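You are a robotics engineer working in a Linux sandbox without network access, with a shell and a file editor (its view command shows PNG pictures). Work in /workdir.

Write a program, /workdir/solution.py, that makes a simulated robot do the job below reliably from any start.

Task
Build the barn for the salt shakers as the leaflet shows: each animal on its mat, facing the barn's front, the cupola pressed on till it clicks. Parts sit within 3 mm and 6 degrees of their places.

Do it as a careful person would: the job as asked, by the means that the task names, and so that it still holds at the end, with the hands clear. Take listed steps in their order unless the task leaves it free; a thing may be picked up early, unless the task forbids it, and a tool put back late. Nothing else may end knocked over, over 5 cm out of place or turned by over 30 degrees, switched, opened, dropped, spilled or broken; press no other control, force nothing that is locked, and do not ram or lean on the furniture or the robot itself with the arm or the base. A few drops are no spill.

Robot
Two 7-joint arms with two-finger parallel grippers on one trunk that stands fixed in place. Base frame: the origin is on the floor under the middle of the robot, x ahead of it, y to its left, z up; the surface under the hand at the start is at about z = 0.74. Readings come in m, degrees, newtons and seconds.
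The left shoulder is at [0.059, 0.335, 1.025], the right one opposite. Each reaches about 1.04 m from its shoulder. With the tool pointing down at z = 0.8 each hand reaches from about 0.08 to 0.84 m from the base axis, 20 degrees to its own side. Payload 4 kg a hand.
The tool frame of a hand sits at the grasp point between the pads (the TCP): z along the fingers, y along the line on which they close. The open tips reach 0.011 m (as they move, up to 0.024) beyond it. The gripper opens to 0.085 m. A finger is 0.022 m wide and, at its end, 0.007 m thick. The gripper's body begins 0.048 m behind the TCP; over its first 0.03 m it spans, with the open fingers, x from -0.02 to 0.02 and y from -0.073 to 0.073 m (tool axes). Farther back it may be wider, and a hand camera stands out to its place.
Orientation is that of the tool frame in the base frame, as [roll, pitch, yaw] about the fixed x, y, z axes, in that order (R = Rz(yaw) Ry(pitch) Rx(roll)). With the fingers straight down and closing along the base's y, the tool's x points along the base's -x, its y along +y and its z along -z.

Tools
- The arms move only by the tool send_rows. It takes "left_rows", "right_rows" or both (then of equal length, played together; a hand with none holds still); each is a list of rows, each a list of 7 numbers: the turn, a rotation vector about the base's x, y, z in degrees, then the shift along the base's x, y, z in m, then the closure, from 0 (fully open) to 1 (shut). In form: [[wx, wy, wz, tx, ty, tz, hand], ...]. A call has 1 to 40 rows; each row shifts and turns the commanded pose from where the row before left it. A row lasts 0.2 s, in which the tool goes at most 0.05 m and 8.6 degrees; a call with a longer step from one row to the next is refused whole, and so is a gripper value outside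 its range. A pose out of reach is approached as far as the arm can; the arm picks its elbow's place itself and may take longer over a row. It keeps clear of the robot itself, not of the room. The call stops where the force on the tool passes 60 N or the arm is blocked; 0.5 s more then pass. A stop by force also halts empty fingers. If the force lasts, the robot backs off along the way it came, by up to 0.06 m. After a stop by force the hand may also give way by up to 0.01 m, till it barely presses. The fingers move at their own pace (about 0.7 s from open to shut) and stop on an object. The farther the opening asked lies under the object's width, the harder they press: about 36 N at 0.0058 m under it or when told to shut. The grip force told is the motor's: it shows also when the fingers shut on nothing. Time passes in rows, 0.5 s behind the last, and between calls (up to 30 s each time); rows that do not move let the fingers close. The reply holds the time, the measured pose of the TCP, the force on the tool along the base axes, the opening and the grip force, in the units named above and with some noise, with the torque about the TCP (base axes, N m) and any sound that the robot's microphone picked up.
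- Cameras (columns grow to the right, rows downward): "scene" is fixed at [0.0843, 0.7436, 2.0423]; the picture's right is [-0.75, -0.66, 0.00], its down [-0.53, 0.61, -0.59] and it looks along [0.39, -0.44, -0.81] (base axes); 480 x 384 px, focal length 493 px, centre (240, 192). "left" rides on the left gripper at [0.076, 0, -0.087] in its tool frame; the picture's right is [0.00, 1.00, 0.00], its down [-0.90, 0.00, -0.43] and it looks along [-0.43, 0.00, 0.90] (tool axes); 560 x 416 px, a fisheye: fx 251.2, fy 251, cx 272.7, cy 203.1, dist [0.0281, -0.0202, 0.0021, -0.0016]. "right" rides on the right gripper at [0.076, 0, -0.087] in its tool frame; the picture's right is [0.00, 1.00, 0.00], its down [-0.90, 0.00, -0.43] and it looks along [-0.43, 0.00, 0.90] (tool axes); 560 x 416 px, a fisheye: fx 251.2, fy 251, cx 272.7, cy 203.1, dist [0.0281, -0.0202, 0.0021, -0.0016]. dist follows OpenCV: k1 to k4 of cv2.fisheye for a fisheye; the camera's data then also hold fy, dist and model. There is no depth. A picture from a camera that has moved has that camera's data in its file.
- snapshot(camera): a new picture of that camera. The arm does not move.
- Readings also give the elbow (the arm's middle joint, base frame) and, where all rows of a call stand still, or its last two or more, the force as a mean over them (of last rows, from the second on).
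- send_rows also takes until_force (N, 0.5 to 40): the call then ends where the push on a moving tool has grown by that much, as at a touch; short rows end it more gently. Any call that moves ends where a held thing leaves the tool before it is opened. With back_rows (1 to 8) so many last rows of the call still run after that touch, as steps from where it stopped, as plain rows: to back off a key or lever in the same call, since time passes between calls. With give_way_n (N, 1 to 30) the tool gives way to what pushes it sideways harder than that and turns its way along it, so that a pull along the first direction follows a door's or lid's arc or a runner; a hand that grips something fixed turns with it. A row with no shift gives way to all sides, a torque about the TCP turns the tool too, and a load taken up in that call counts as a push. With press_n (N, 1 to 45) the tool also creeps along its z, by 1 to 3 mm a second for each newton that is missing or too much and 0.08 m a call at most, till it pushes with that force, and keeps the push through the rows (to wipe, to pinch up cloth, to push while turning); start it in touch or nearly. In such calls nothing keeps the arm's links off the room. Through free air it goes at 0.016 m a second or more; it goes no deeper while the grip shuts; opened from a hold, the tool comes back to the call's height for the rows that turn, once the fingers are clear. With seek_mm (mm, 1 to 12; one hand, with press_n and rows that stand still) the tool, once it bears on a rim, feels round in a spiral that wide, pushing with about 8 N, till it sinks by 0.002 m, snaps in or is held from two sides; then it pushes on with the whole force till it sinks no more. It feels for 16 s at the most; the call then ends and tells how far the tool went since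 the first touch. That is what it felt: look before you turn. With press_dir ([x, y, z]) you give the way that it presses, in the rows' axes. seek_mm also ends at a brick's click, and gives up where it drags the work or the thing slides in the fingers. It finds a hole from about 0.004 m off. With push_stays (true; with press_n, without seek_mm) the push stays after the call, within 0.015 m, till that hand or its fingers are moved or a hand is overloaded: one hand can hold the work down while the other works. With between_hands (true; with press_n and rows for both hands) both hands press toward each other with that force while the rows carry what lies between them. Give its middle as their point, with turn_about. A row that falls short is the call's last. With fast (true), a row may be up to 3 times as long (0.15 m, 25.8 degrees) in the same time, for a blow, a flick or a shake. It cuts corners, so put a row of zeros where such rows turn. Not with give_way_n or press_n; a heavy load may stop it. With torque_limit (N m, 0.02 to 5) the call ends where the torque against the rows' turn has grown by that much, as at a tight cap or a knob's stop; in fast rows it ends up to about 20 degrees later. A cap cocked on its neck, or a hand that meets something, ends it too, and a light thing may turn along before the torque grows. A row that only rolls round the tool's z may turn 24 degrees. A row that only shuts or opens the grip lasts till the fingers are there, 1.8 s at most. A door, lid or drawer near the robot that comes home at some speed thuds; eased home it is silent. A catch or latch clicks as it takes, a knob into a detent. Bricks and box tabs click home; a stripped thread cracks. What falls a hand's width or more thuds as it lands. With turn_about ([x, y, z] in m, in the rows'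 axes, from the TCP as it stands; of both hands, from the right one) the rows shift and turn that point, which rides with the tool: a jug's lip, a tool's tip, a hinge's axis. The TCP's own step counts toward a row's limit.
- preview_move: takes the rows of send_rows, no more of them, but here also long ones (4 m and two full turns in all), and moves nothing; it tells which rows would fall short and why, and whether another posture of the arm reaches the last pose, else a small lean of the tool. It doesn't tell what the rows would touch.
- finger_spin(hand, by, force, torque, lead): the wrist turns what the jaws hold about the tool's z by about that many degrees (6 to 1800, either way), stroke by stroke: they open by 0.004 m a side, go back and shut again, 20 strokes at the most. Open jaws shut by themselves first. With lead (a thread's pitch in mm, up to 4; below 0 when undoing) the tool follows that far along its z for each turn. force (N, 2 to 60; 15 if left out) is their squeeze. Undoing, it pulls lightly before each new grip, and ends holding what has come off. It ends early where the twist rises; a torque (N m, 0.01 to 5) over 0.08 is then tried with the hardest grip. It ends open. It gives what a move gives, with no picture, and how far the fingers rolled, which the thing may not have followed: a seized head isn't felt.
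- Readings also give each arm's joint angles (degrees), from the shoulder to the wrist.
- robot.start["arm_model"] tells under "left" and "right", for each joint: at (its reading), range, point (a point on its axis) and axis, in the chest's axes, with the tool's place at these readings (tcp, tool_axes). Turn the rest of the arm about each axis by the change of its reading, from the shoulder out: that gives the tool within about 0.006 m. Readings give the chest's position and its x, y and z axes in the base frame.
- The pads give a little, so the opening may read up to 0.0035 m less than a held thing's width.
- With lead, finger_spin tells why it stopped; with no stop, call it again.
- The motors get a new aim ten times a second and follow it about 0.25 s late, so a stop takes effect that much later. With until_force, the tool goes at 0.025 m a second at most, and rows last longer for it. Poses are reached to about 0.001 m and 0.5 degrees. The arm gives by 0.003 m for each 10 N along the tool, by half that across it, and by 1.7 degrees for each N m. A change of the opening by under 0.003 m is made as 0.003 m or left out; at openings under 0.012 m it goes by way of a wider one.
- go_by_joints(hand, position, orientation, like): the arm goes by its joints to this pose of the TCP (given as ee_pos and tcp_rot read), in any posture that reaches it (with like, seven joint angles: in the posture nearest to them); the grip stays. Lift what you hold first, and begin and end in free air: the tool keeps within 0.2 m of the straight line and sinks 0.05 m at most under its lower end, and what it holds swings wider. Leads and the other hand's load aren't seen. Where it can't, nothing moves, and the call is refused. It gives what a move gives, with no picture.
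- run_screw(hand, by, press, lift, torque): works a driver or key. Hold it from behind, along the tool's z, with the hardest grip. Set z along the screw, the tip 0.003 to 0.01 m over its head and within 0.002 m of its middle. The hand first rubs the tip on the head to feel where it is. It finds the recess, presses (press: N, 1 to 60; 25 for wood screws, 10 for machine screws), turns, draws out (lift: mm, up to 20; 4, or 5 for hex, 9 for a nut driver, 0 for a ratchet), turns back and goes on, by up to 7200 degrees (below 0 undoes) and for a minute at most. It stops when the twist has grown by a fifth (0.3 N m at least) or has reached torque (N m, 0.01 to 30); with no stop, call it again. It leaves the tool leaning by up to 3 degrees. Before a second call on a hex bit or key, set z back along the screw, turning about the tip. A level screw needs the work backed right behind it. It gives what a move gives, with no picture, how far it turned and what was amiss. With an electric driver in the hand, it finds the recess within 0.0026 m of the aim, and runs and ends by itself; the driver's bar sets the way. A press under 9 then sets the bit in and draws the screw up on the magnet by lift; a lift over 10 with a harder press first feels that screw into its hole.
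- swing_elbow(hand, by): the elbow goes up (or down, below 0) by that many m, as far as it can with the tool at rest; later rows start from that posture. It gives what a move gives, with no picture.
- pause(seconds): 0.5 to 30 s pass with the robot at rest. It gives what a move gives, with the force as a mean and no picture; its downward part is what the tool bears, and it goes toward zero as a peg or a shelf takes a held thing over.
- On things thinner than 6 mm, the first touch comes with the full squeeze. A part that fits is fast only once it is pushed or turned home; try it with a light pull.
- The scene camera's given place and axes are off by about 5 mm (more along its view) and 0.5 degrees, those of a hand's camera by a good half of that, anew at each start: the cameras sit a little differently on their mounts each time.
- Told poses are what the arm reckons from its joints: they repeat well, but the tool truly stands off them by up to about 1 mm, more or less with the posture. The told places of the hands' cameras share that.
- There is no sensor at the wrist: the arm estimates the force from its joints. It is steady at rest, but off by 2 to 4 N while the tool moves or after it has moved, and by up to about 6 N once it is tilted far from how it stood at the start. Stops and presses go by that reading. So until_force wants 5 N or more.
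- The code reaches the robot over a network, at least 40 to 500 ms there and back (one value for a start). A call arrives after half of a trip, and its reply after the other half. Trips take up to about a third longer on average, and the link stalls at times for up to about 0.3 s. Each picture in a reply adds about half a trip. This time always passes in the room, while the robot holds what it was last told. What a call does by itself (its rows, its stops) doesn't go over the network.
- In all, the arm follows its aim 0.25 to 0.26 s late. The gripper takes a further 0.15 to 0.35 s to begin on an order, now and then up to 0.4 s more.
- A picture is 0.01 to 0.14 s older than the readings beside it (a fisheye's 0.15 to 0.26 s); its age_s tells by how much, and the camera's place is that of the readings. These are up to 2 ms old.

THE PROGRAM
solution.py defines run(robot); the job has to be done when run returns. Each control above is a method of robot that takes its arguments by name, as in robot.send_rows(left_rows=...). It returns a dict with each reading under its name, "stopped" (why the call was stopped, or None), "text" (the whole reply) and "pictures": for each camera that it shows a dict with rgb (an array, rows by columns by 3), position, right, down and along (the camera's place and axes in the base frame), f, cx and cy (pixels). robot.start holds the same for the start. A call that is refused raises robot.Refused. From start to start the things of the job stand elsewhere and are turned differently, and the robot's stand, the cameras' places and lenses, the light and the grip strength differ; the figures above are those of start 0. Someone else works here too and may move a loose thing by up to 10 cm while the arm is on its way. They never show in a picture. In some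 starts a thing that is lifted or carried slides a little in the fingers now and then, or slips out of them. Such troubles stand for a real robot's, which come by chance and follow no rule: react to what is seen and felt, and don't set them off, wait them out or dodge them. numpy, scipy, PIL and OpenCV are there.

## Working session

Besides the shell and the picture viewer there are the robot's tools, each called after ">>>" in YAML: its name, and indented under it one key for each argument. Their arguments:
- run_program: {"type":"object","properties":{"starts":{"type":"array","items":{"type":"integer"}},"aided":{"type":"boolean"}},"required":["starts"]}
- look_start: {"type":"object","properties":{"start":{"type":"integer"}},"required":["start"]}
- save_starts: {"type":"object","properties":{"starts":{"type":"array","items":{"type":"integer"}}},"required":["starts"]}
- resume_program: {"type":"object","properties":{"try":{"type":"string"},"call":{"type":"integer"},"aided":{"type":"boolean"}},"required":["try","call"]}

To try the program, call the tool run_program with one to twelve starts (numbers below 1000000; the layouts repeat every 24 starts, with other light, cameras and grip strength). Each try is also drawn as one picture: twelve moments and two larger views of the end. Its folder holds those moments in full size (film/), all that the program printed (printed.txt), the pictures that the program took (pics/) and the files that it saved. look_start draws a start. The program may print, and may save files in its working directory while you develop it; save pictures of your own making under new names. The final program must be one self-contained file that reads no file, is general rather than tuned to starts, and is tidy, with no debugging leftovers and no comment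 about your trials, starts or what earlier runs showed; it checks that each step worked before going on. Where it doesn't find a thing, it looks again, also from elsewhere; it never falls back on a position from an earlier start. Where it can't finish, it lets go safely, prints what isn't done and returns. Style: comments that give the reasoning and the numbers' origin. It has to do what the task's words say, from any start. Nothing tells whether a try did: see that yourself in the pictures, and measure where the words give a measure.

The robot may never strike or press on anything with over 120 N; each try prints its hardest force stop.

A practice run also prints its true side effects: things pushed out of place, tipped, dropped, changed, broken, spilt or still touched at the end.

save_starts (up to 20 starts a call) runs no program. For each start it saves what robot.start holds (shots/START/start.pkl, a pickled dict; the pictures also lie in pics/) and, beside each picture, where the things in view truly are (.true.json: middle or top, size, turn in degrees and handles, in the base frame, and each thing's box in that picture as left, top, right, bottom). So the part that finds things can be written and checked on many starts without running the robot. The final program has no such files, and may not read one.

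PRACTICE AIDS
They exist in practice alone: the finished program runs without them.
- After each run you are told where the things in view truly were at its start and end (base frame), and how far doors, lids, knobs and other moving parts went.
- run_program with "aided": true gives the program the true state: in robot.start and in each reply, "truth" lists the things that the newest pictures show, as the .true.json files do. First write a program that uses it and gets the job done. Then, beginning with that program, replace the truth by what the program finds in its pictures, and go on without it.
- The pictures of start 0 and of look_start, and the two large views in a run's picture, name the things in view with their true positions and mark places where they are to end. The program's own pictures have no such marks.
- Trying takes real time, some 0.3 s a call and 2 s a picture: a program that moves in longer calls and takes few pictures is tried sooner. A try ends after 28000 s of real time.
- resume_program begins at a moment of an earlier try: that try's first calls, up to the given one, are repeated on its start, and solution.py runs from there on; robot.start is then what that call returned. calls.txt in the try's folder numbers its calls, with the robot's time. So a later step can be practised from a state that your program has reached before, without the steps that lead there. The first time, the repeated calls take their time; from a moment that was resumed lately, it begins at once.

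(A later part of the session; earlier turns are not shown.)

>>> run_program:
  starts: [103,105,108,114,115,116,119,120,121,123,124,125]

```text
start 103: the program ran to its end; ended at 1250 s after 495 calls; force stops 0; side effects: none; picture: runs/027_start103/film.png
truly, at the start (base frame, m): barn base middle [0.717, 0.027, 0.75], turned 96.0 degrees; back wall middle [0.718, 0.345, 0.796], turned -91.0 degrees; end wall middle [0.619, 0.401, 0.8], turned -91.0 degrees; end wall middle [0.617, 0.291, 0.8], turned -91.0 degrees; stall divider middle [0.569, 0.402, 0.776], turned -91.0 degrees; stall divider middle [0.567, 0.292, 0.776], turned -91.0 degrees; stall gate middle [0.52, 0.446, 0.765], turned -91.0 degrees; stall gate middle [0.518, 0.348, 0.765], turned -91.0 degrees; stall gate middle [0.517, 0.25, 0.765], turned -91.0 degrees; barn gable middle [0.668, 0.346, 0.805], turned -91.0 degrees; loft rail middle [0.468, 0.349, 0.762], turned -91.0 degrees; loft floor middle [0.57, -0.294, 0.76], turned 93.0 degrees; barn roof middle [0.717, -0.29, 0.819], turned 86.0 degrees; weather vane middle [0.418, 0.165, 0.745], turned -170.0 degrees; farm cow shaker middle [0.445, 0.024, 0.77], turned -85.0 degrees; farm pig shaker middle [0.556, 0.133, 0.759], turned -89.0 degrees
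truly, at the end (base frame, m): barn base middle [0.591, 0.021, 0.75], turned -90.0 degrees; back wall middle [0.637, 0.02, 0.8], turned -90.0 degrees; end wall middle [0.597, 0.145, 0.804], turned 180.0 degrees; end wall middle [0.595, -0.104, 0.804], turned 180.0 degrees; stall divider middle [0.595, 0.062, 0.78], turned 0.0 degrees; stall divider middle [0.595, -0.021, 0.78], turned 180.0 degrees; stall gate middle [0.552, 0.104, 0.769], turned -90.0 degrees; stall gate middle [0.551, 0.02, 0.769], turned -90.0 degrees; stall gate middle [0.551, -0.063, 0.769], turned -90.0 degrees; loft rail middle [0.559, 0.02, 0.868], turned -90.0 degrees; loft floor middle [0.597, 0.02, 0.87], turned -90.0 degrees; barn roof middle [0.597, 0.019, 0.931], turned 90.0 degrees; weather vane middle [0.597, 0.019, 1.044], turned -90.0 degrees; cupola middle [0.597, 0.019, 1.019], turned -12.0 degrees; parts holder middle [0.593, 0.347, 0.748], turned -91.0 degrees
The barn is built.
calls 495 t 1250 cpu 177

start 105: the program ran to its end; ended at 1406 s after 555 calls; force stops 0; side effects: none; picture: runs/027_start105/film.png
truly, at the start (base frame, m): barn base middle [0.73, -0.06, 0.75], turned -179.0 degrees; back wall middle [0.781, 0.347, 0.796], turned -108.0 degrees; end wall middle [0.703, 0.43, 0.8], turned -108.0 degrees; end wall middle [0.669, 0.325, 0.8], turned -108.0 degrees; stall divider middle [0.656, 0.445, 0.776], turned -108.0 degrees; stall divider middle [0.622, 0.341, 0.776], turned -108.0 degrees; stall gate middle [0.621, 0.502, 0.765], turned -108.0 degrees; stall gate middle [0.591, 0.409, 0.765], turned -108.0 degrees; stall gate middle [0.561, 0.315, 0.765], turned -108.0 degrees; barn gable middle [0.734, 0.362, 0.805],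 turned -108.0 degrees; loft rail middle [0.544, 0.424, 0.762], turned -108.0 degrees; loft floor middle [0.597, -0.323, 0.76], turned -90.0 degrees; barn roof middle [0.783, -0.391, 0.819], turned 85.0 degrees; weather vane middle [0.72, 0.121, 0.745], turned -104.0 degrees; farm cow shaker middle [0.645, 0.088, 0.77], turned -120.0 degrees; farm pig shaker middle [0.563, 0.047, 0.759], turned -68.0 degrees
truly, at the end (base frame, m): barn base middle [0.591, 0.003, 0.75], turned -80.0 degrees; end wall middle [0.575, 0.127, 0.804], turned -170.0 degrees; end wall middle [0.618, -0.119, 0.804], turned -170.0 degrees; stall divider middle [0.589, 0.045, 0.78], turned 9.0 degrees; stall divider middle [0.604, -0.037, 0.78], turned -170.0 degrees; stall gate middle [0.538, 0.079, 0.769], turned -80.0 degrees; stall gate middle [0.552, -0.003, 0.769], turned -80.0 degrees; stall gate middle [0.566, -0.085, 0.769], turned -80.0 degrees; barn gable middle [0.635, 0.011, 0.911], turned -80.0 degrees; loft rail middle [0.56, -0.002, 0.868], turned -80.0 degrees; loft floor middle [0.597, 0.004, 0.87], turned -80.0 degrees; barn roof middle [0.597, 0.004, 0.931], turned 100.0 degrees; weather vane middle [0.597, 0.004, 1.044], turned -80.0 degrees; farm pig shaker middle [0.593, 0.003, 0.779], turned -80.0 degrees; farm rabbit shaker middle [0.608, -0.078, 0.796], turned -81.0 degrees; farm hen shaker middle [0.588, 0.044, 0.893], turned -77.0 degrees
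Setback with the base: the pig is not where it was.
Setback with the cow: the cow is not quite in its place.
The barn is built.
calls 555 t 1406 cpu 193

start 108: the program ran to its end; ended at 1458 s after 537 calls; force stops 0; side effects: none; picture: runs/027_start108/film.png
truly, at the start (base frame, m): barn base middle [0.776, 0.067, 0.75], turned -5.0 degrees; back wall middle [0.706, 0.394, 0.796], turned -90.0 degrees; end wall middle [0.606, 0.449, 0.8], turned -90.0 degrees; end wall middle [0.606, 0.339, 0.8], turned -90.0 degrees; stall divider middle [0.556, 0.449, 0.776], turned -90.0 degrees; stall divider middle [0.556, 0.339, 0.776], turned -90.0 degrees; stall gate middle [0.506, 0.492, 0.765], turned -90.0 degrees; stall gate middle [0.506, 0.394, 0.765], turned -90.0 degrees; stall gate middle [0.506, 0.296, 0.765], turned -90.0 degrees; barn gable middle [0.656, 0.394, 0.805], turned -90.0 degrees; loft rail middle [0.456, 0.394, 0.762], turned -90.0 degrees; loft floor middle [0.533, -0.24, 0.76], turned -91.0 degrees; barn roof middle [0.787, -0.188, 0.819], turned 76.0 degrees; weather vane middle [0.409, 0.298, 0.745], turned -151.0 degrees; farm cow shaker middle [0.549, -0.011, 0.77], turned 74.0 degrees; farm pig shaker middle [0.452, 0.078, 0.759], turned 119.0 degrees
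truly, at the end (base frame, m): barn base middle [0.57, 0.065, 0.75], turned -90.0 degrees; back wall middle [0.617, 0.066, 0.8], turned -90.0 degrees; end wall middle [0.575, 0.19, 0.804], turned 180.0 degrees; end wall middle [0.574, -0.059, 0.804], turned 0.0 degrees; stall divider middle [0.575, 0.024, 0.78], turned 180.0 degrees; stall gate middle [0.531, 0.149, 0.769], turned -90.0 degrees; stall gate middle [0.531, 0.065, 0.769], turned -90.0 degrees; stall gate middle [0.53, -0.018, 0.769], turned -90.0 degrees; loft rail middle [0.537, 0.066, 0.868], turned -90.0 degrees; loft floor middle [0.575, 0.065, 0.87], turned 90.0 degrees; barn roof middle [0.575, 0.065, 0.931], turned 90.0 degrees; weather vane middle [0.575, 0.064, 1.044], turned -90.0 degrees; cupola middle [0.575, 0.065, 1.019], turned 178.0 degrees; parts holder middle [0.583, 0.394, 0.748], turned -90.0 degrees
The barn is built.
calls 537 t 1458 cpu 206

start 114: the program ran to its end; ended at 1695 s after 640 calls; force stops 0; side effects: none; picture: runs/027_start114/film.png
truly, at the start (base frame, m): barn base middle [0.739, -0.158, 0.75], turned -16.0 degrees; back wall middle [0.683, 0.226, 0.796], turned -87.0 degrees; end wall middle [0.581, 0.276, 0.8], turned -87.0 degrees; end wall middle [0.586, 0.166, 0.8], turned -87.0 degrees; stall divider middle [0.531, 0.274, 0.776], turned -87.0 degrees; stall divider middle [0.536, 0.164, 0.776], turned -87.0 degrees; stall gate middle [0.479, 0.315, 0.765], turned -87.0 degrees; stall gate middle [0.484, 0.217, 0.765], turned -87.0 degrees; stall gate middle [0.488, 0.119, 0.765], turned -87.0 degrees; barn gable middle [0.634, 0.224, 0.805], turned -87.0 degrees; loft rail middle [0.434, 0.214, 0.762], turned -87.0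 degrees; loft floor middle [0.489, -0.397, 0.76], turned -89.0 degrees; barn roof middle [0.695, -0.401, 0.819], turned -35.0 degrees; weather vane middle [0.353, 0.219, 0.745], turned 2.0 degrees; farm cow shaker middle [0.52, -0.064, 0.77], turned -30.0 degrees; farm pig shaker middle [0.445, -0.04, 0.759], turned -87.0 degrees
truly, at the end (base frame, m): barn base middle [0.63, -0.099, 0.75], turned -90.0 degrees; back wall middle [0.677, -0.099, 0.8], turned -90.0 degrees; end wall middle [0.635, -0.223, 0.804], turned 180.0 degrees; stall divider middle [0.635, -0.058, 0.78], turned 0.0 degrees; stall divider middle [0.635, -0.14, 0.78], turned -180.0 degrees; stall gate middle [0.591, -0.016, 0.769], turned -90.0 degrees; stall gate middle [0.591, -0.099, 0.769], turned -90.0 degrees; stall gate middle [0.591, -0.182, 0.769], turned -90.0 degrees; loft rail middle [0.597, -0.098, 0.868], turned -90.0 degrees; loft floor middle [0.635, -0.098, 0.87], turned -90.0 degrees; barn roof middle [0.635, -0.098, 0.931], turned -90.0 degrees; weather vane middle [0.635, -0.099, 1.044], turned -91.0 degrees; farm pig shaker middle [0.632, -0.099, 0.779], turned -90.0 degrees; farm rabbit shaker middle [0.634, -0.181, 0.796], turned -89.0 degrees; cupola middle [0.635, -0.098, 1.019], turned -14.0 degrees
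Setback with the gable: the gable has slipped out of the fingers.
Setback with the gable: the gable let the fingers close to 0 mm, not to 30.
Setback with the hen: the hen is not quite in its place.
Setback with the owl: the owl has slipped out of the fingers.
Setback with the owl: the owl is not quite in its place.
The barn is built.
calls 640 t 1695 cpu 242

start 115: the program ran to its end; ended at 1510 s after 579 calls; force stops 0; side effects: none; picture: runs/027_start115/film.png
truly, at the start (base frame, m): barn base middle [0.816, -0.071, 0.75], turned 77.0 degrees; back wall middle [0.761, 0.27, 0.796], turned -116.0 degrees; end wall middle [0.695, 0.362, 0.8], turned -116.0 degrees; end wall middle [0.647, 0.263, 0.8], turned -116.0 degrees; stall divider middle [0.649, 0.384, 0.776], turned -116.0 degrees; stall divider middle [0.602, 0.285, 0.776], turned -116.0 degrees; stall gate middle [0.623, 0.444, 0.765], turned -116.0 degrees; stall gate middle [0.581, 0.356, 0.765], turned -116.0 degrees; stall gate middle [0.538, 0.267, 0.765], turned -116.0 degrees; barn gable middle [0.716, 0.291, 0.805], turned -116.0 degrees; loft rail middle [0.535, 0.377, 0.762], turned -116.0 degrees; loft floor middle [0.594, -0.362, 0.76], turned -87.0 degrees; barn roof middle [0.77, -0.386, 0.819], turned -84.0 degrees; weather vane middle [0.636, 0.069, 0.745], turned 95.0 degrees; farm cow shaker middle [0.462, 0.001, 0.77], turned -87.0 degrees; farm pig shaker middle [0.505, 0.079, 0.759], turned -18.0 degrees
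truly, at the end (base frame, m): barn base middle [0.609, -0.025, 0.75], turned -90.0 degrees; back wall middle [0.656, -0.025, 0.8], turned -90.0 degrees; end wall middle [0.615, 0.1, 0.804], turned 180.0 degrees; end wall middle [0.614, -0.149, 0.804], turned -180.0 degrees; stall divider middle [0.615, 0.017, 0.78], turned 180.0 degrees; stall divider middle [0.614, -0.066, 0.78], turned 180.0 degrees; stall gate middle [0.571, 0.059, 0.769], turned -90.0 degrees; stall gate middle [0.57, -0.025, 0.769], turned -90.0 degrees; stall gate middle [0.57, -0.107, 0.769], turned -90.0 degrees; barn gable middle [0.652, -0.023, 0.911], turned -90.0 degrees; loft rail middle [0.577, -0.024, 0.868], turned -90.0 degrees; loft floor middle [0.615, -0.024, 0.87], turned -90.0 degrees; barn roof middle [0.615, -0.024, 0.931], turned -90.0 degrees; weather vane middle [0.615, -0.025, 1.044], turned -89.0 degrees; farm cow shaker middle [0.61, 0.061, 0.79], turned -90.0 degrees; farm pig shaker middle [0.611, -0.026, 0.779], turned -89.0 degrees
Setback with the back wall: the back wall has slipped out of the fingers.
Setback with the cow: the cow is not quite in its place.
Setback with the hen: the hen is not where it was.
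The barn is built.
calls 579 t 1510 cpu 194

start 116: the program ran to its end; ended at 1478 s after 573 calls; force stops 0; side effects: none; picture: runs/027_start116/film.png
truly, at the start (base frame, m): barn base middle [0.703, -0.052, 0.75], turned -1.0 degrees; back wall middle [0.66, 0.273, 0.796], turned -99.0 degrees; end wall middle [0.571, 0.344, 0.8], turned -99.0 degrees; end wall middle [0.553, 0.235, 0.8], turned -99.0 degrees; stall divider middle [0.521, 0.352, 0.776], turned -99.0 degrees; stall divider middle [0.503, 0.243, 0.776], turned -99.0 degrees; stall gate middle [0.479, 0.402, 0.765], turned -99.0 degrees; stall gate middle [0.463, 0.306, 0.765], turned -99.0 degrees; stall gate middle [0.447, 0.209, 0.765], turned -99.0 degrees; barn gable middle [0.611, 0.281, 0.805], turned -99.0 degrees; loft rail middle [0.414, 0.314, 0.762], turned -99.0 degrees; loft floor middle [0.554, -0.293, 0.76], turned -98.0 degrees; barn roof middle [0.779, -0.387, 0.819], turned -67.0 degrees; weather vane middle [0.734, 0.085, 0.745], turned -42.0 degrees; farm cow shaker middle [0.504, -0.008, 0.77], turned -94.0 degrees; farm pig shaker middle [0.464, 0.093, 0.759], turned -77.0 degrees
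truly, at the end (base frame, m): barn base middle [0.568, -0.04, 0.75], turned -100.0 degrees; back wall middle [0.614, -0.048, 0.8], turned -100.0 degrees; end wall middle [0.595, 0.082, 0.804], turned 170.0 degrees; end wall middle [0.552, -0.163, 0.804], turned 170.0 degrees; stall divider middle [0.58, 0.0, 0.78], turned 170.0 degrees; stall divider middle [0.566, -0.081, 0.78], turned 170.0 degrees; stall gate middle [0.544, 0.049, 0.769], turned -100.0 degrees; stall gate middle [0.53, -0.033, 0.769], turned -101.0 degrees; stall gate middle [0.515, -0.115, 0.769], turned -100.0 degrees; loft rail middle [0.536, -0.034, 0.868], turned -100.0 degrees; loft floor middle [0.573, -0.04, 0.87], turned 80.0 degrees; barn roof middle [0.573, -0.04, 0.931], turned -100.0 degrees; weather vane middle [0.573, -0.04, 1.044], turned -100.0 degrees; cupola middle [0.573, -0.04, 1.019], turned 164.0 degrees; parts holder middle [0.537, 0.293, 0.748], turned -99.0 degrees
Setback with the hen: the hen is not quite in its place.
Setback with the owl: the owl did not come up.
Setback with the cupola: the cupola has slipped out of the fingers.
The barn is built.
calls 573 t 1478 cpu 201

start 119: the program ran to its end; ended at 1497 s after 596 calls; force stops 0; side effects: none; picture: runs/027_start119/film.png
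truly, at the start (base frame, m): barn base middle [0.839, -0.134, 0.75], turned 180.0 degrees; back wall middle [0.71, 0.212, 0.796], turned -96.0 degrees; end wall middle [0.617, 0.278, 0.8], turned -96.0 degrees; end wall middle [0.605, 0.169, 0.8], turned -96.0 degrees; stall divider middle [0.567, 0.283, 0.776], turned -96.0 degrees; stall divider middle [0.555, 0.174, 0.776], turned -96.0 degrees; stall gate middle [0.522, 0.331, 0.765], turned -96.0 degrees; stall gate middle [0.511, 0.234, 0.765], turned -96.0 degrees; stall gate middle [0.501, 0.137, 0.765], turned -96.0 degrees; barn gable middle [0.66, 0.218, 0.805], turned -96.0 degrees; loft rail middle [0.462, 0.239, 0.762], turned -96.0 degrees; loft floor middle [0.601, -0.443, 0.76], turned -84.0 degrees; barn roof middle [0.892, -0.408, 0.819], turned 122.0 degrees; weather vane middle [0.61, -0.109, 0.745], turned 99.0 degrees; farm cow shaker middle [0.48, -0.065, 0.77], turned -171.0 degrees; farm pig shaker middle [0.568, -0.026, 0.759], turned 59.0 degrees
truly, at the end (base frame, m): barn base middle [0.591, -0.099, 0.75], turned -90.0 degrees; back wall middle [0.638, -0.1, 0.8], turned -90.0 degrees; end wall middle [0.596, 0.025, 0.804], turned -180.0 degrees; end wall middle [0.597, -0.224, 0.804], turned -180.0 degrees; stall divider middle [0.596, -0.058, 0.78], turned -180.0 degrees; stall divider middle [0.596, -0.141, 0.78], turned 0.0 degrees; stall gate middle [0.552, -0.016, 0.769], turned -90.0 degrees; stall gate middle [0.552, -0.099, 0.769], turned -90.0 degrees; stall gate middle [0.552, -0.182, 0.769], turned -90.0 degrees; loft rail middle [0.559, -0.1, 0.868], turned -90.0 degrees; loft floor middle [0.597, -0.1, 0.87], turned -90.0 degrees; barn roof middle [0.597, -0.1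, 0.931], turned 90.0 degrees; weather vane middle [0.598, -0.102, 1.044], turned -90.0 degrees; cupola middle [0.597, -0.1, 1.019], turned 107.0 degrees
Setback with the loft: the loft let the fingers close to 0 mm, not to 10.
Setback with the rail: the rail is not quite in its place.
The barn is built.
calls 596 t 1497 cpu 203

start 120: the program ran to its end; ended at 1657 s after 599 calls; force stops 0; side effects: none; picture: runs/027_start120/film.png
truly, at the start (base frame, m): barn base middle [0.679, -0.003, 0.75], turned 152.0 degrees; back wall middle [0.675, 0.39, 0.796], turned -86.0 degrees; end wall middle [0.571, 0.437, 0.8], turned -86.0 degrees; end wall middle [0.579, 0.327, 0.8], turned -86.0 degrees; stall divider middle [0.521, 0.433, 0.776], turned -86.0 degrees; stall divider middle [0.529, 0.323, 0.776], turned -86.0 degrees; stall gate middle [0.468, 0.472, 0.765], turned -86.0 degrees; stall gate middle [0.475, 0.374, 0.765], turned -86.0 degrees; stall gate middle [0.483, 0.277, 0.765], turned -86.0 degrees; barn gable middle [0.625, 0.386, 0.805], turned -86.0 degrees; loft rail middle [0.425, 0.371, 0.762], turned -86.0 degrees; loft floor middle [0.532, -0.29, 0.76], turned 83.0 degrees; barn roof middle [0.811, -0.313, 0.819], turned 100.0 degrees; weather vane middle [0.679, 0.168, 0.745], turned -178.0 degrees; farm cow shaker middle [0.539, 0.167, 0.77], turned -115.0 degrees; farm pig shaker middle [0.463, 0.053, 0.759], turned -105.0 degrees
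truly, at the end (base frame, m): barn base middle [0.59, 0.035, 0.75], turned -80.0 degrees; back wall middle [0.636, 0.043, 0.8], turned -80.0 degrees; end wall middle [0.574, 0.159, 0.804], turned -170.0 degrees; end wall middle [0.617, -0.087, 0.804], turned -170.0 degrees; stall divider middle [0.589, 0.077, 0.78], turned 10.0 degrees; stall divider middle [0.603, -0.005, 0.78], turned -170.0 degrees; stall gate middle [0.538, 0.111, 0.769], turned -80.0 degrees; stall gate middle [0.551, 0.029, 0.769], turned -80.0 degrees; stall gate middle [0.566, -0.054, 0.769], turned -80.0 degrees; barn gable middle [0.633, 0.042, 0.911], turned -80.0 degrees; loft rail middle [0.558, 0.028, 0.868], turned -80.0 degrees; loft floor middle [0.596, 0.036, 0.87], turned 100.0 degrees; barn roof middle [0.596, 0.035, 0.931], turned 100.0 degrees; weather vane middle [0.596, 0.034, 1.044], turned -83.0 degrees; farm cow shaker middle [0.576, 0.118, 0.79], turned -82.0 degrees; farm pig shaker middle [0.592, 0.036, 0.779], turned -79.0 degrees
Setback with the left end wall: the left end wall has slipped out of the fingers.
Setback with the cupola: the cupola let the fingers close to 0 mm, not to 32.
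The barn is built.
calls 599 t 1657 cpu 221

start 121: the program ran to its end; ended at 1900 s after 630 calls; force stops 0; side effects: none; picture: runs/027_start121/film.png
truly, at the start (base frame, m): barn base middle [0.812, 0.0, 0.75], turned -22.0 degrees; back wall middle [0.76, 0.336, 0.796], turned -84.0 degrees; end wall middle [0.655, 0.38, 0.8], turned -84.0 degrees; end wall middle [0.667, 0.27, 0.8], turned -84.0 degrees; stall divider middle [0.605, 0.374, 0.776], turned -84.0 degrees; stall divider middle [0.617, 0.265, 0.776], turned -84.0 degrees; stall gate middle [0.551, 0.411, 0.765], turned -84.0 degrees; stall gate middle [0.562, 0.314, 0.765], turned -84.0 degrees; stall gate middle [0.573, 0.216, 0.765], turned -84.0 degrees; barn gable middle [0.711, 0.33, 0.805], turned -84.0 degrees; loft rail middle [0.512, 0.308, 0.762], turned -84.0 degrees; loft floor middle [0.642, -0.285, 0.76], turned -92.0 degrees; barn roof middle [0.866, -0.293, 0.819], turned 73.0 degrees; weather vane middle [0.441, 0.187, 0.745], turned 92.0 degrees; farm cow shaker middle [0.603, 0.065, 0.77], turned 90.0 degrees; farm pig shaker middle [0.505, 0.047, 0.759], turned -114.0 degrees
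truly, at the end (base frame, m): barn base middle [0.609, -0.024, 0.75], turned -100.0 degrees; back wall middle [0.656, -0.031, 0.8], turned -100.0 degrees; end wall middle [0.636, 0.098, 0.804], turned 170.0 degrees; end wall middle [0.592, -0.147, 0.804], turned 170.0 degrees; stall divider middle [0.621, 0.016, 0.78], turned -10.0 degrees; stall divider middle [0.608, -0.065, 0.78], turned -10.0 degrees; stall gate middle [0.585, 0.064, 0.769], turned -100.0 degrees; stall gate middle [0.571, -0.017, 0.769], turned -100.0 degrees; stall gate middle [0.556, -0.099, 0.769], turned -100.0 degrees; barn gable middle [0.652, -0.03, 0.911], turned -100.0 degrees; loft rail middle [0.577, -0.018, 0.868], turned -100.0 degrees; loft floor middle [0.614, -0.024, 0.87], turned -100.0 degrees; barn roof middle [0.614, -0.024, 0.931], turned 80.0 degrees; weather vane middle [0.614, -0.025, 1.044], turned -100.0 degrees; farm cow shaker middle [0.626, 0.06, 0.79], turned -102.0 degrees; farm pig shaker middle [0.61, -0.024, 0.779], turned -100.0 degrees
Setback with the roof: the roof has slipped out of the fingers.
Setback with the vane: the vane has slipped out of the fingers.
Setback with the vane: the vane let the fingers close to 0 mm, not to 52.
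The barn is built.
calls 630 t 1900 cpu 228

start 123: the program ran to its end; ended at 1761 s after 620 calls; force stops 0; side effects: none; picture: runs/027_start123/film.png
truly, at the start (base frame, m): barn base middle [0.761, -0.014, 0.75], turned 40.0 degrees; back wall middle [0.696, 0.396, 0.796], turned -89.0 degrees; end wall middle [0.596, 0.45, 0.8], turned -89.0 degrees; end wall middle [0.597, 0.34, 0.8], turned -89.0 degrees; stall divider middle [0.546, 0.449, 0.776], turned -89.0 degrees; stall divider middle [0.547, 0.339, 0.776], turned -89.0 degrees; stall gate middle [0.495, 0.492, 0.765], turned -89.0 degrees; stall gate middle [0.496, 0.394, 0.765], turned -89.0 degrees; stall gate middle [0.497, 0.296, 0.765], turned -89.0 degrees; barn gable middle [0.646, 0.395, 0.805], turned -89.0 degrees; loft rail middle [0.446, 0.393, 0.762], turned -89.0 degrees; loft floor middle [0.49, -0.29, 0.76], turned -90.0 degrees; barn roof middle [0.78, -0.329, 0.819], turned -82.0 degrees; weather vane middle [0.542, 0.218, 0.745], turned 91.0 degrees; farm cow shaker middle [0.553, 0.072, 0.77], turned -48.0 degrees; farm pig shaker middle [0.356, 0.061, 0.759], turned 72.0 degrees
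truly, at the end (base frame, m): barn base middle [0.59, 0.019, 0.75], turned -91.0 degrees; back wall middle [0.636, 0.018, 0.8], turned -91.0 degrees; end wall middle [0.596, 0.143, 0.804], turned 180.0 degrees; end wall middle [0.594, -0.105, 0.804], turned 0.0 degrees; stall divider middle [0.596, 0.061, 0.78], turned -1.0 degrees; stall divider middle [0.595, -0.022, 0.78], turned 180.0 degrees; stall gate middle [0.551, 0.103, 0.769], turned -91.0 degrees; stall gate middle [0.551, 0.02, 0.769], turned -91.0 degrees; stall gate middle [0.55, -0.063, 0.769], turned -91.0 degrees; barn gable middle [0.633, 0.019, 0.911], turned -90.0 degrees; loft rail middle [0.557, 0.019, 0.868], turned -90.0 degrees; loft floor middle [0.595, 0.019, 0.87], turned 90.0 degrees; barn roof middle [0.595, 0.019, 0.931], turned -91.0 degrees; weather vane middle [0.594, 0.018, 1.044], turned -91.0 degrees; farm pig shaker middle [0.592, 0.019, 0.779], turned -91.0 degrees; farm rabbit shaker middle [0.592, -0.063, 0.796], turned -90.0 degrees
Setback with the right end wall: the right end wall has slipped out of the fingers.
Setback with the cow: the cow is not quite in its place.
Setback with the cow: the cow is not quite in its place.
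Setback with the owl: the owl has slipped out of the fingers.
The barn is built.
calls 620 t 1761 cpu 262

start 124: the program ran to its end; ended at 2207 s after 779 calls; force stops 0; side effects: none; picture: runs/027_start124/film.png
truly, at the start (base frame, m): barn base middle [0.872, -0.087, 0.75], turned 127.0 degrees; back wall middle [0.714, 0.297, 0.796], turned -78.0 degrees; end wall middle [0.604, 0.329, 0.8], turned -78.0 degrees; end wall middle [0.628, 0.222, 0.8], turned -78.0 degrees; stall divider middle [0.555, 0.319, 0.776], turned -78.0 degrees; stall divider middle [0.579, 0.211, 0.776], turned -78.0 degrees; stall gate middle [0.497, 0.35, 0.765], turned -78.0 degrees; stall gate middle [0.518, 0.254, 0.765], turned -78.0 degrees; stall gate middle [0.539, 0.159, 0.765], turned -78.0 degrees; barn gable middle [0.665, 0.286, 0.805], turned -78.0 degrees; loft rail middle [0.469, 0.244, 0.762], turned -78.0 degrees; loft floor middle [0.631, -0.381, 0.76], turned -97.0 degrees; barn roof middle [0.82, -0.408, 0.819], turned -77.0 degrees; weather vane middle [0.616, -0.151, 0.745], turned -103.0 degrees; farm cow shaker middle [0.591, 0.041, 0.77], turned -113.0 degrees; farm pig shaker middle [0.47, -0.052, 0.759], turned 43.0 degrees
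truly, at the end (base frame, m): barn base middle [0.59, -0.069, 0.75], turned -90.0 degrees; back wall middle [0.643, -0.069, 0.8], turned -90.0 degrees; end wall middle [0.595, 0.055, 0.804], turned -180.0 degrees; end wall middle [0.596, -0.194, 0.804], turned -180.0 degrees; stall divider middle [0.595, -0.028, 0.78], turned 0.0 degrees; stall divider middle [0.596, -0.111, 0.78], turned 0.0 degrees; stall gate middle [0.55, 0.014, 0.769], turned -88.0 degrees; stall gate middle [0.551, -0.069, 0.769], turned -90.0 degrees; stall gate middle [0.552, -0.152, 0.769], turned -90.0 degrees; loft rail middle [0.558, -0.07, 0.868], turned -90.0 degrees; loft floor middle [0.596, -0.07, 0.87], turned -90.0 degrees; barn roof middle [0.596, -0.07, 0.931], turned -90.0 degrees; weather vane middle [0.597, -0.071, 1.044], turned -89.0 degrees; farm rabbit shaker middle [0.593, -0.153, 0.796], turned -89.0 degrees; cupola middle [0.596, -0.07, 1.019], turned -143.0 degrees
Setback with the base: the cow is not where it was.
Setback with the base: the base is not where it was.
Setback with the cow: there is less room for the fingers at the cow than there seemed to be.
Setback with the left divider: the base is not where it was.
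Setback with the left divider: the left divider has swung so far in the fingers that they would knock something.
Setback with the left divider: the left divider has swung so far in the fingers that they would knock something.
Setback with the left divider: the left divider has swung so far in the fingers that they would knock something.
Setback with the left divider: the left divider does not go down into its place.
Setback with the left divider: the left divider does not go down into its place.
Setback with the left divider: the left divider had to be put down.
Setback with the loft: the cow has been pushed out of its place.
The barn is built.
calls 779 t 2207 cpu 315

start 125: the program ran to its end; ended at 2151 s after 714 calls; force stops 0; side effects: none; picture: runs/027_start125/film.png
truly, at the start (base frame, m): barn base middle [0.848, 0.023, 0.75], turned 34.0 degrees; back wall middle [0.744, 0.342, 0.796], turned -85.0 degrees; end wall middle [0.639, 0.388, 0.8], turned -85.0 degrees; end wall middle [0.649, 0.279, 0.8], turned -85.0 degrees; stall divider middle [0.59, 0.384, 0.776], turned -85.0 degrees; stall divider middle [0.599, 0.274, 0.776], turned -85.0 degrees; stall gate middle [0.536, 0.422, 0.765], turned -85.0 degrees; stall gate middle [0.545, 0.324, 0.765], turned -85.0 degrees; stall gate middle [0.553, 0.227, 0.765], turned -85.0 degrees; barn gable middle [0.694, 0.338, 0.805], turned -85.0 degrees; loft rail middle [0.495, 0.32, 0.762], turned -85.0 degrees; loft floor middle [0.608, -0.249, 0.76], turned -88.0 degrees; barn roof middle [0.786, -0.312, 0.819], turned 60.0 degrees; weather vane middle [0.569, 0.525, 0.745], turned -28.0 degrees; farm cow shaker middle [0.61, -0.012, 0.77], turned -94.0 degrees; farm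 pig shaker middle [0.506, 0.013, 0.759], turned -133.0 degrees
truly, at the end (base frame, m): barn base middle [0.57, -0.056, 0.75], turned -90.0 degrees; back wall middle [0.617, -0.056, 0.8], turned -91.0 degrees; end wall middle [0.576, 0.069, 0.804], turned 180.0 degrees; end wall middle [0.575, -0.18, 0.804], turned 180.0 degrees; stall divider middle [0.576, -0.014, 0.78], turned 0.0 degrees; stall divider middle [0.575, -0.097, 0.78], turned 180.0 degrees; stall gate middle [0.531, 0.028, 0.769], turned -91.0 degrees; stall gate middle [0.531, -0.055, 0.769], turned -91.0 degrees; stall gate middle [0.53, -0.139, 0.769], turned -91.0 degrees; loft rail middle [0.538, -0.055, 0.868], turned -90.0 degrees; loft floor middle [0.576, -0.055, 0.87], turned -90.0 degrees; barn roof middle [0.576, -0.055, 0.931], turned 90.0 degrees; weather vane middle [0.576, -0.056, 1.044], turned -91.0 degrees; cupola middle [0.576, -0.055, 1.019], turned 113.0 degrees
Setback with the base: the loft has something in the fingers' way.
Setback with the base: the loft has slipped out of the fingers.
Setback with the hen: the hen is not quite in its place.
Setback with the roof: the hen has been pushed out of its place.
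Setback with the cupola: the cupola has slipped out of the fingers.
Setback with the cupola: the cupola has shifted in the fingers.
Setback with the cupola: the cupola sits so in the fingers that the other hand cannot take it.
Setback with the cupola: the cupola had to be put down.
The barn is built.
calls 714 t 2151 cpu 370
```

```bash
cd /workdir; grep -v "   \. " runs/027_start124/log.txt | cut -c1-190 | sed -n 1,400p | grep -n "" | sed -n 1,150p
```

```text
1:  20   46.2 search rack (800,) p0.85 (array([591.7, 269.6, 756. , -77.7]), array([0., 0., 1.])) cpu 4
2:  20   46.2 search base (800,) p0.90 (array([871.4, -86.8, 760. , 127.1]), array([0., 0., 1.])) cpu 2
3:  20   46.2 search loft (800,) p0.86 (array([ 631.7, -381.1,  752. ,   83. ]), array([0., 0., 1.])) cpu 2
4:  20   46.2 search roof (800,) p0.72 (array([ 819.7, -407.7,  750. ,  102.7]), array([0., 0., 1.])) cpu 2
5:  20   46.2 search leaflet (300,) p0.66 (array([804.7, 318.5, 746. , -86.2]), array([ 0. , -0.5,  0.9])) cpu 4
6:  20   46.2 search owl (800,) p0.86 (array([631.6, -62.5, 740. , -85.7]), array([0., 0., 1.])) cpu 6
7:  20   46.2 search hen (800,) p0.87 (array([ 446.8, -256.7,  740. ,  -91. ]), array([0., 0., 1.])) cpu 5
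8:  20   46.2 search pig (800,) p0.77 (array([467. , -49.5, 740. ,  42.1]), array([0., 0., 1.])) cpu 7
9:  20   46.2 search cupola (800,) p0.92 (array([ 488.6, -518.1,  740. , -121.6]), array([0., 0., 1.])) cpu 6
10:  20   46.2 search rabbit (800,) p0.81 (array([ 480. , -385.4,  740. , -140.2]), array([0., 0., 1.])) cpu 5
11:  20   46.2 search cow (800,) p0.70 (array([ 595.5,   37. ,  740. , -115.4]), array([0., 0., 1.])) cpu 6
12:  20   46.2 search vane (800,) p0.79 (array([ 624. , -152. ,  746.2, -101.5]), array([ 0. ,  1. , -0.2])) cpu 7
13:  20   46.2 ===== lay_base
14:  20   46.2 plan cow ('0.6', 'left', None)  cpu 0
15:  24   87.9 refit cow True p0.59 moved [-1.3  0.2  0.   1.4] at [ 596.3   38.   740.  -114. ]
16:  24   87.9 GRIP cow left tip [ 0.   8.1 18.6] w 29.5 lean 15 open 50 margin 5.3
17:  34  108.1 measure cow views [34, 33] p0.33 shift [-0.2 -0.6 -1.5  1.1 -0.2 -2.1] rel 
18:  36  115.4 lower True above -1.0
19:  40  119.6 refit cow False p0.42 moved [-0.  0.  0.  0.] at [722.2  75.2 740.  -89.9]
20:  40  119.6 !! lay_base the cow is not where it was
21:  40  119.6 !!!!! RECOVER base the cow is not where it was
22:  50  150.0 shows back wall True p0.80
23:  50  150.0 search cow ([],) p0.58 (array([721.9,  74.5, 740. , -90.8]), array([0., 0., 1.])) cpu 1
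24:  50  150.0 search cow ([],) p0.59 (array([720.8,  77. , 739.8, -90.4]), array([-0.1, -0. ,  1. ])) cpu 0
25:  50  150.0 search cow ([],) p0.59 (array([720.7,  76.9, 739.7, -90.2]), array([-0.1, -0. ,  1. ])) cpu 15
26:  50  150.0 search cow ([],) p0.35 (array([ 724.2,   93.1,  745.4, -100.2]), array([-0.5, -0. ,  0.8])) cpu 40
27:  50  150.0 shows back wall True p0.80
28:  50  150.0 ===== lay_base
29:  50  150.0 plan owl ('0.1', 'right', None)  cpu 0
30:  52  184.1 refit owl True p0.53 moved [-0.6 -0.2  0.   0. ] at [631.3 -61.9 740.  -85.7]
31:  52  184.1 refit vane True p0.86 moved [-0.1  0.   0.2  0. ] at [ 623.8 -151.9  746.2 -101.7]
32:  52  184.1 GRIP owl right tip [-0.   2.5 14.4] w 40.4 lean 0 open 60 margin 8.0
33:  62  206.5 measure owl views [62, 61] p0.73 shift [ 0.3 -1.4 -0.2 -0.9 -0.1 -0. ] rel 
34:  64  213.6 lower True above -0.1
35:  69  219.4 refit owl True p0.76 moved [ 0.1  1.   0.  -1. ] at [ 722.6 -189.9  740.   178.9]
36:  69  219.4 plan vane ('0.0', 'right', None)  cpu 0
37:  72  230.5 refit vane True p0.89 moved [0.5 0.  0.  0.1] at [ 623.6 -152.4  746.2 -102. ]
38:  72  230.5 GRIP vane right tip [ 0.  -6.3 -4.4] w 12.0 lean 0 open 32 margin 8.0
39:  75  235.9 refit vane True p0.83 moved [-0.6 -0.  -0.2 -0.1] at [ 624.  -151.9  746.2 -101.3]
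40:  86  255.3 measure vane views [86, 85] p0.81 shift [ 1.8  1.1  0.1 -0.6 -3.2  0.5] rel 
41:  88  262.2 lower True above 1.2
42:  92  267.1 refit vane True p0.84 moved [ 0.9  0.1  0.4 -0. ] at [ 457.5 -167.   746.2  -90.1]
43:  92  267.1 plan base ('8.6', 'right', None)  cpu 0
44:  96  277.9 refit base True p0.94 moved [-0.3 -0.2  0.   0.1] at [871.8 -86.9 760.  127.2]
45:  96  277.9 GRIP base right tip [83.2 -6.1 -3.1] w 74.2 lean 24 open 76 margin 8.0
46:  99  283.6 refit base False p0.05 moved [0. 0. 0. 0.] at [871.8 -86.9 760.  127.2]
47: 101  287.3 !! grip the base is not where it was
48: 101  287.3 !! take the base is not where it was
49: 101  287.3 !! lay_base the base is not where it was
50: 101  287.3 !!!!! RECOVER base the base is not where it was
51: 110  313.0 search base ([],) p0.89 (array([948.7, -91.9, 760. , 124.1]), array([0., 0., 1.])) cpu 1
52: 110  313.0 ===== lay_base
53: 110  313.0 plan base ('8.7', 'right', None)  cpu 0
54: 113  328.1 refit base True p0.95 moved [ 0.9 -0.4  0.   0.1] at [948.6 -90.9 760.  124.2]
55: 113  328.1 GRIP base right tip [83.2 -6.4 -1.7] w 74.2 lean 36 open 76 margin 8.0
56: 117  335.3 refit base True p0.94 moved [-0.6 -0.2  0.  -0. ] at [949.  -91.2 760.  124.2]
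57: 127  355.7 measure base views [127, 126] p0.91 shift [ 0.1 -0.6 -0.6 -1.   0.1  0.4] rel 
58: 129  363.7 lower True above -0.2
59: 133  368.6 refit base True p0.93 moved [-0.5 -0.2  0.  -0.2] at [700.8 -39.1 760.  160. ]
60: 133  368.6 plan base ('1.1', 'right', None)  cpu 0
61: 136  381.0 refit base True p0.92 moved [-0.1  0.7  0.  -0. ] at [700.7 -39.8 760.  160. ]
62: 136  381.0 GRIP base right tip [ 0.  -3.3 -4.7] w 74.2 lean 12 open 76 margin 8.0
63: 139  386.8 refit base True p0.86 moved [-0.5  0.   0.   0.1] at [701.2 -40.  760.  160. ]
64: 148  407.1 measure base views [148, 147] p0.78 shift [ 0.2 -0.4 -1.1 -0.1  0.   0.1] rel 
65: 150  415.5 lower True above -0.7
66: 154  420.5 refit base True p0.89 moved [-0.   0.4  0.  -0.1] at [590.8 -70.5 760.  -89.7]
67: 154  420.5 ===== back wall
68: 154  420.5 plan back wall ('0.5', 'left', None)  cpu 0
69: 157  432.7 refit rack True p0.72 moved [ 0.4  0.8  0.  -0.1] at [592.6 269.4 756.  -77.8]
70: 157  432.7 shows back wall True p0.64
71: 157  432.7 GRIP back wall left tip [ 1.8  0.  68.2] w 8.0 lean 15 open 22 margin 7.0
72: 160  438.4 refit rack True p0.72 moved [-0.2 -0.2  0.  -0.1] at [592.4 269.5 756.  -77.9]
73: 167  460.0 refit base True p0.87 moved [-0.4  0.5  0.  -0.5] at [591.3 -70.  760.  -90.2]
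74: 167  460.0 measure back wall views [167, 166] p0.92 shift [-1.6  0.5  0.5  0.   0.1  0. ] rel [-0.3  1.5 27.4 -0.   0.   0.5]
75: 170  470.4 lower True above 0.2
76: 171  470.4 refit base True p0.89 moved [1.  0.4 0.  0.1] at [591.7 -71.  760.  -90. ]
77: 175  475.6 refit base True p0.86 moved [-0.9 -0.5  0.  -0.1] at [591.2 -70.1 760.  -90.1]
78: 175  475.6 measure back wall views [175, 174] p0.91 shift [-0.1 -0.1  0.1 -0.1  0.  -0. ] rel [-0.3  0.2  0.2 -0.1  0.1 -0.1]
79: 175  475.6 ===== right end wall
80: 175  475.6 plan right end wall ('0.8', 'left', None)  cpu 0
81: 178  489.0 refit rack True p0.82 moved [-0.2 -0.3  0.   0.2] at [592.  269.7 756.  -77.6]
82: 178  489.0 shows right end wall True p0.73
83: 178  489.0 GRIP right end wall left tip [16.2  0.  62.2] w 8.0 lean 15 open 28 margin 8.0
84: 181  494.6 refit rack True p0.82 moved [-0.1  0.   0.  -0. ] at [592.  269.8 756.  -77.6]
85: 189  515.5 refit base True p0.91 moved [0.5 0.1 0.  0.1] at [591.3 -70.6 760.  -90. ]
86: 189  515.5 measure right end wall views [189, 188] p0.92 shift [-0.1  0.3 -0.2  0.   0.1  0. ] rel [ -7.2   0.2  25.7  -0.1  -0.3 179.6]
87: 191  524.0 lower True above -0.3
88: 192  524.0 refit base True p0.94 moved [ 0.  -0.2  0.   0. ] at [591.  -70.7 760.  -90. ]
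89: 196  528.6 refit base True p0.91 moved [-0.   0.2  0.  -0.1] at [591.3 -70.7 760.  -90.1]
90: 196  528.6 measure right end wall views [196, 195] p0.94 shift [-0.1 -0.5  0.3 -0.1 -0.   0.4] rel [   0.7    0.6   -0.     0.1    0.4 -179.9]
91: 196  528.6 ===== left end wall
92: 196  528.6 plan left end wall ('0.0', 'left', None)  cpu 0
93: 201  544.9 refit rack True p0.78 moved [ 0.1  0.   0.  -0. ] at [592.1 269.7 756.  -77.7]
94: 201  544.9 shows left end wall True p0.74
95: 201  544.9 GRIP left end wall left tip [ 0.  0. 62.] w 8.0 lean 0 open 28 margin 8.0
96: 204  550.4 refit rack True p0.77 moved [ 0.2  0.   0.  -0. ] at [592.1 269.5 756.  -77.7]
97: 212  571.4 refit base True p0.78 moved [-1.2  0.2  0.  -0.2] at [591.5 -69.5 760.  -90.2]
98: 212  571.4 measure left end wall views [212, 211] p0.88 shift [-1.5 -0.3  0.2  0.  -0.  -0. ] rel [  -5.3   -0.5   26.    -0.2   -0.  -179.7]
99: 214  579.9 lower True above 0.0
100: 215  579.9 refit base True p0.84 moved [1.2 0.2 0.  0.2] at [591.6 -70.7 760.  -90. ]
101: 219  584.7 refit base True p0.82 moved [-1.5 -1.6  0.   0.5] at [590.1 -69.2 760.  -89.5]
102: 219  584.7 measure left end wall views [219, 218] p0.94 shift [ 2.3 -0.4 -0.2 -0.3  0.3 -0.1] rel [  1.    0.   -0.1  -0.3  -0.4 179.5]
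103: 219  584.7 ===== cow
104: 219  584.7 plan cow ('1.3', 'left', None)  cpu 0
105: 222  595.0 refit cow True p0.61 moved [-0.3  0.8  0.   3.8] at [722.7  74.8 740.  -87. ]
106: 222  595.0 !! take there is less room for the fingers at the cow than there seemed to be
107: 222  595.0 !! fit_in there is less room for the fingers at the cow than there seemed to be
108: 222  595.0 !!!!! RECOVER cow there is less room for the fingers at the cow than there seemed to be
109: 224  601.6 ===== cow
110: 224  601.6 plan cow ('1.5', 'left', None)  cpu 0
111: 227  608.8 refit cow True p0.68 moved [-0.8 -0.3  0.  -0.1] at [722.4  75.6 740.  -87.1]
112: 227  608.8 GRIP cow left tip [  1.3 -16.4  41.8] w 23.7 lean 23 open 44 margin 6.8
113: 236  635.9 refit base True p0.83 moved [ 1.   0.4  0.  -1. ] at [590.4 -70.2 760.  -90.5]
114: 236  635.9 measure cow views [236, 235] p0.70 shift [-2.5 -1.   0.1 -0.6  2.8  0.3] rel [-3.4 -2.  25.7 -0.4  2.6  1.3]
115: 238  644.9 lower True above 0.6
116: 239  644.9 refit base True p0.87 moved [0.3 0.8 0.  0.3] at [591.3 -70.6 760.  -90.2]
117: 243  649.7 refit base True p0.84 moved [-0.6 -0.9  0.  -0.3] at [590.4 -70.  760.  -90.5]
118: 243  649.7 measure cow views [243, 242] p0.77 shift [ 0.9 -1.1 -0.3 -0.7  1.7 -1.9] rel [ 0.7  0.2  0.4 -0.5  1.8 -1.7]
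119: 243  649.7 ===== pig
120: 243  649.7 plan pig ('0.0', 'right', None)  cpu 0
121: 249  670.1 refit pig True p0.75 moved [0.2 0.8 0.  1. ] at [466.6 -48.7 740.   43.2]
122: 249  670.1 GRIP pig right tip [-0.   2.   7.8] w 30.0 lean 0 open 50 margin 8.0
123: 258  695.9 refit base True p0.87 moved [0.4 0.7 0.  0.7] at [591.1 -70.4 760.  -89.8]
124: 258  695.9 measure pig views [258, 257] p0.63 shift [ 0.4 -0.3 -0.2 -0.3 -0.2  0.3] rel [-0.3 -1.5 24.9 -0.5 -0.2 -0.3]
125: 260  703.1 lower True above -0.4
126: 261  703.1 refit base True p0.84 moved [-0.2  0.   0.   0. ] at [591.1 -70.2 760.  -89.7]
127: 265  707.8 refit base True p0.85 moved [ 0.2  0.1  0.  -0. ] at [591.1 -70.4 760.  -89.8]
128: 265  707.8 measure pig views [265, 264] p0.80 shift [-0.1  0.2  0.2  0.4 -0.4  0.2] rel [-0.3  0.1 -0.1  0.3 -0.3  0.4]
129: 265  707.8 ===== rabbit
130: 265  707.8 plan rabbit ('0.4', 'right', None)  cpu 0
131: 268  719.5 refit rabbit True p0.76 moved [ 2.3 -0.3  0.   1.8] at [ 478.  -386.6  740.  -138.5]
132: 268  719.5 GRIP rabbit right tip [-0.  -5.7 59. ] w 19.6 lean 0 open 40 margin 8.0
133: 279  751.1 refit base True p0.83 moved [-0.4 -0.7  0.   0.1] at [590.5 -70.  760.  -89.7]
134: 279  751.1 measure rabbit views [279, 278] p0.70 shift [-0.5 -1.5 -0.5 -1.   0.8 -0.5] rel [-0.3 -1.9 25.8 -1.1  0.6 -0.1]
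135: 281  759.3 lower True above -0.3
136: 282  759.3 refit base True p0.80 moved [-0.3 -0.2  0.   0.1] at [590.2 -69.7 760.  -89.7]
137: 286  764.1 refit base True p0.85 moved [ 0.4  0.4  0.  -0.1] at [590.6 -70.1 760.  -89.8]
138: 286  764.1 measure rabbit views [286, 285] p0.72 shift [ 0.3  0.9 -0.3 -0.4 -0.1  0.5] rel [ 0.1 -0.4 -0.6 -0.5  0.1  1. ]
139: 286  764.1 ===== right divider
140: 286  764.1 plan right divider ('0.7', 'left', None)  cpu 0
141: 293  788.0 refit rack True p0.82 moved [ 0.1 -0.1  0.   0. ] at [592.  269.4 756.  -77.7]
142: 293  788.0 shows right divider True p0.78
143: 293  788.0 GRIP right divider left tip [-12.2   0.   22.2] w 8.0 lean 15 open 28 margin 8.0
144: 296  793.7 refit rack True p0.76 moved [ 0.3  0.5  0.  -0.1] at [592.6 269.1 756.  -77.9]
145: 306  823.0 refit base True p0.85 moved [ 0.   1.   0.  -0.4] at [591.6 -70.1 760.  -90.2]
146: 306  823.0 measure right divider views [306, 305] p0.80 shift [-0.4  0.2  0.1  0.  -1.4 -0. ] rel [-8.   0.3 26.   0.1 -1.5  0.4]
147: 308  831.0 lower True above 0.2
148: 309  831.0 refit base True p0.88 moved [0.1 0.1 0.  0. ] at [591.8 -70.2 760.  -90.1]
149: 313  835.8 refit base True p0.85 moved [ 0.  -0.1  0.  -0. ] at [591.6 -70.2 760.  -90.2]
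150: 313  835.8 measure right divider views [313, 312] p0.82 shift [-0.6 -0.1  0.1  0.2 -0.4 -0. ] rel [-0.  -0.2  0.4  0.2 -0.9  0. ]
```

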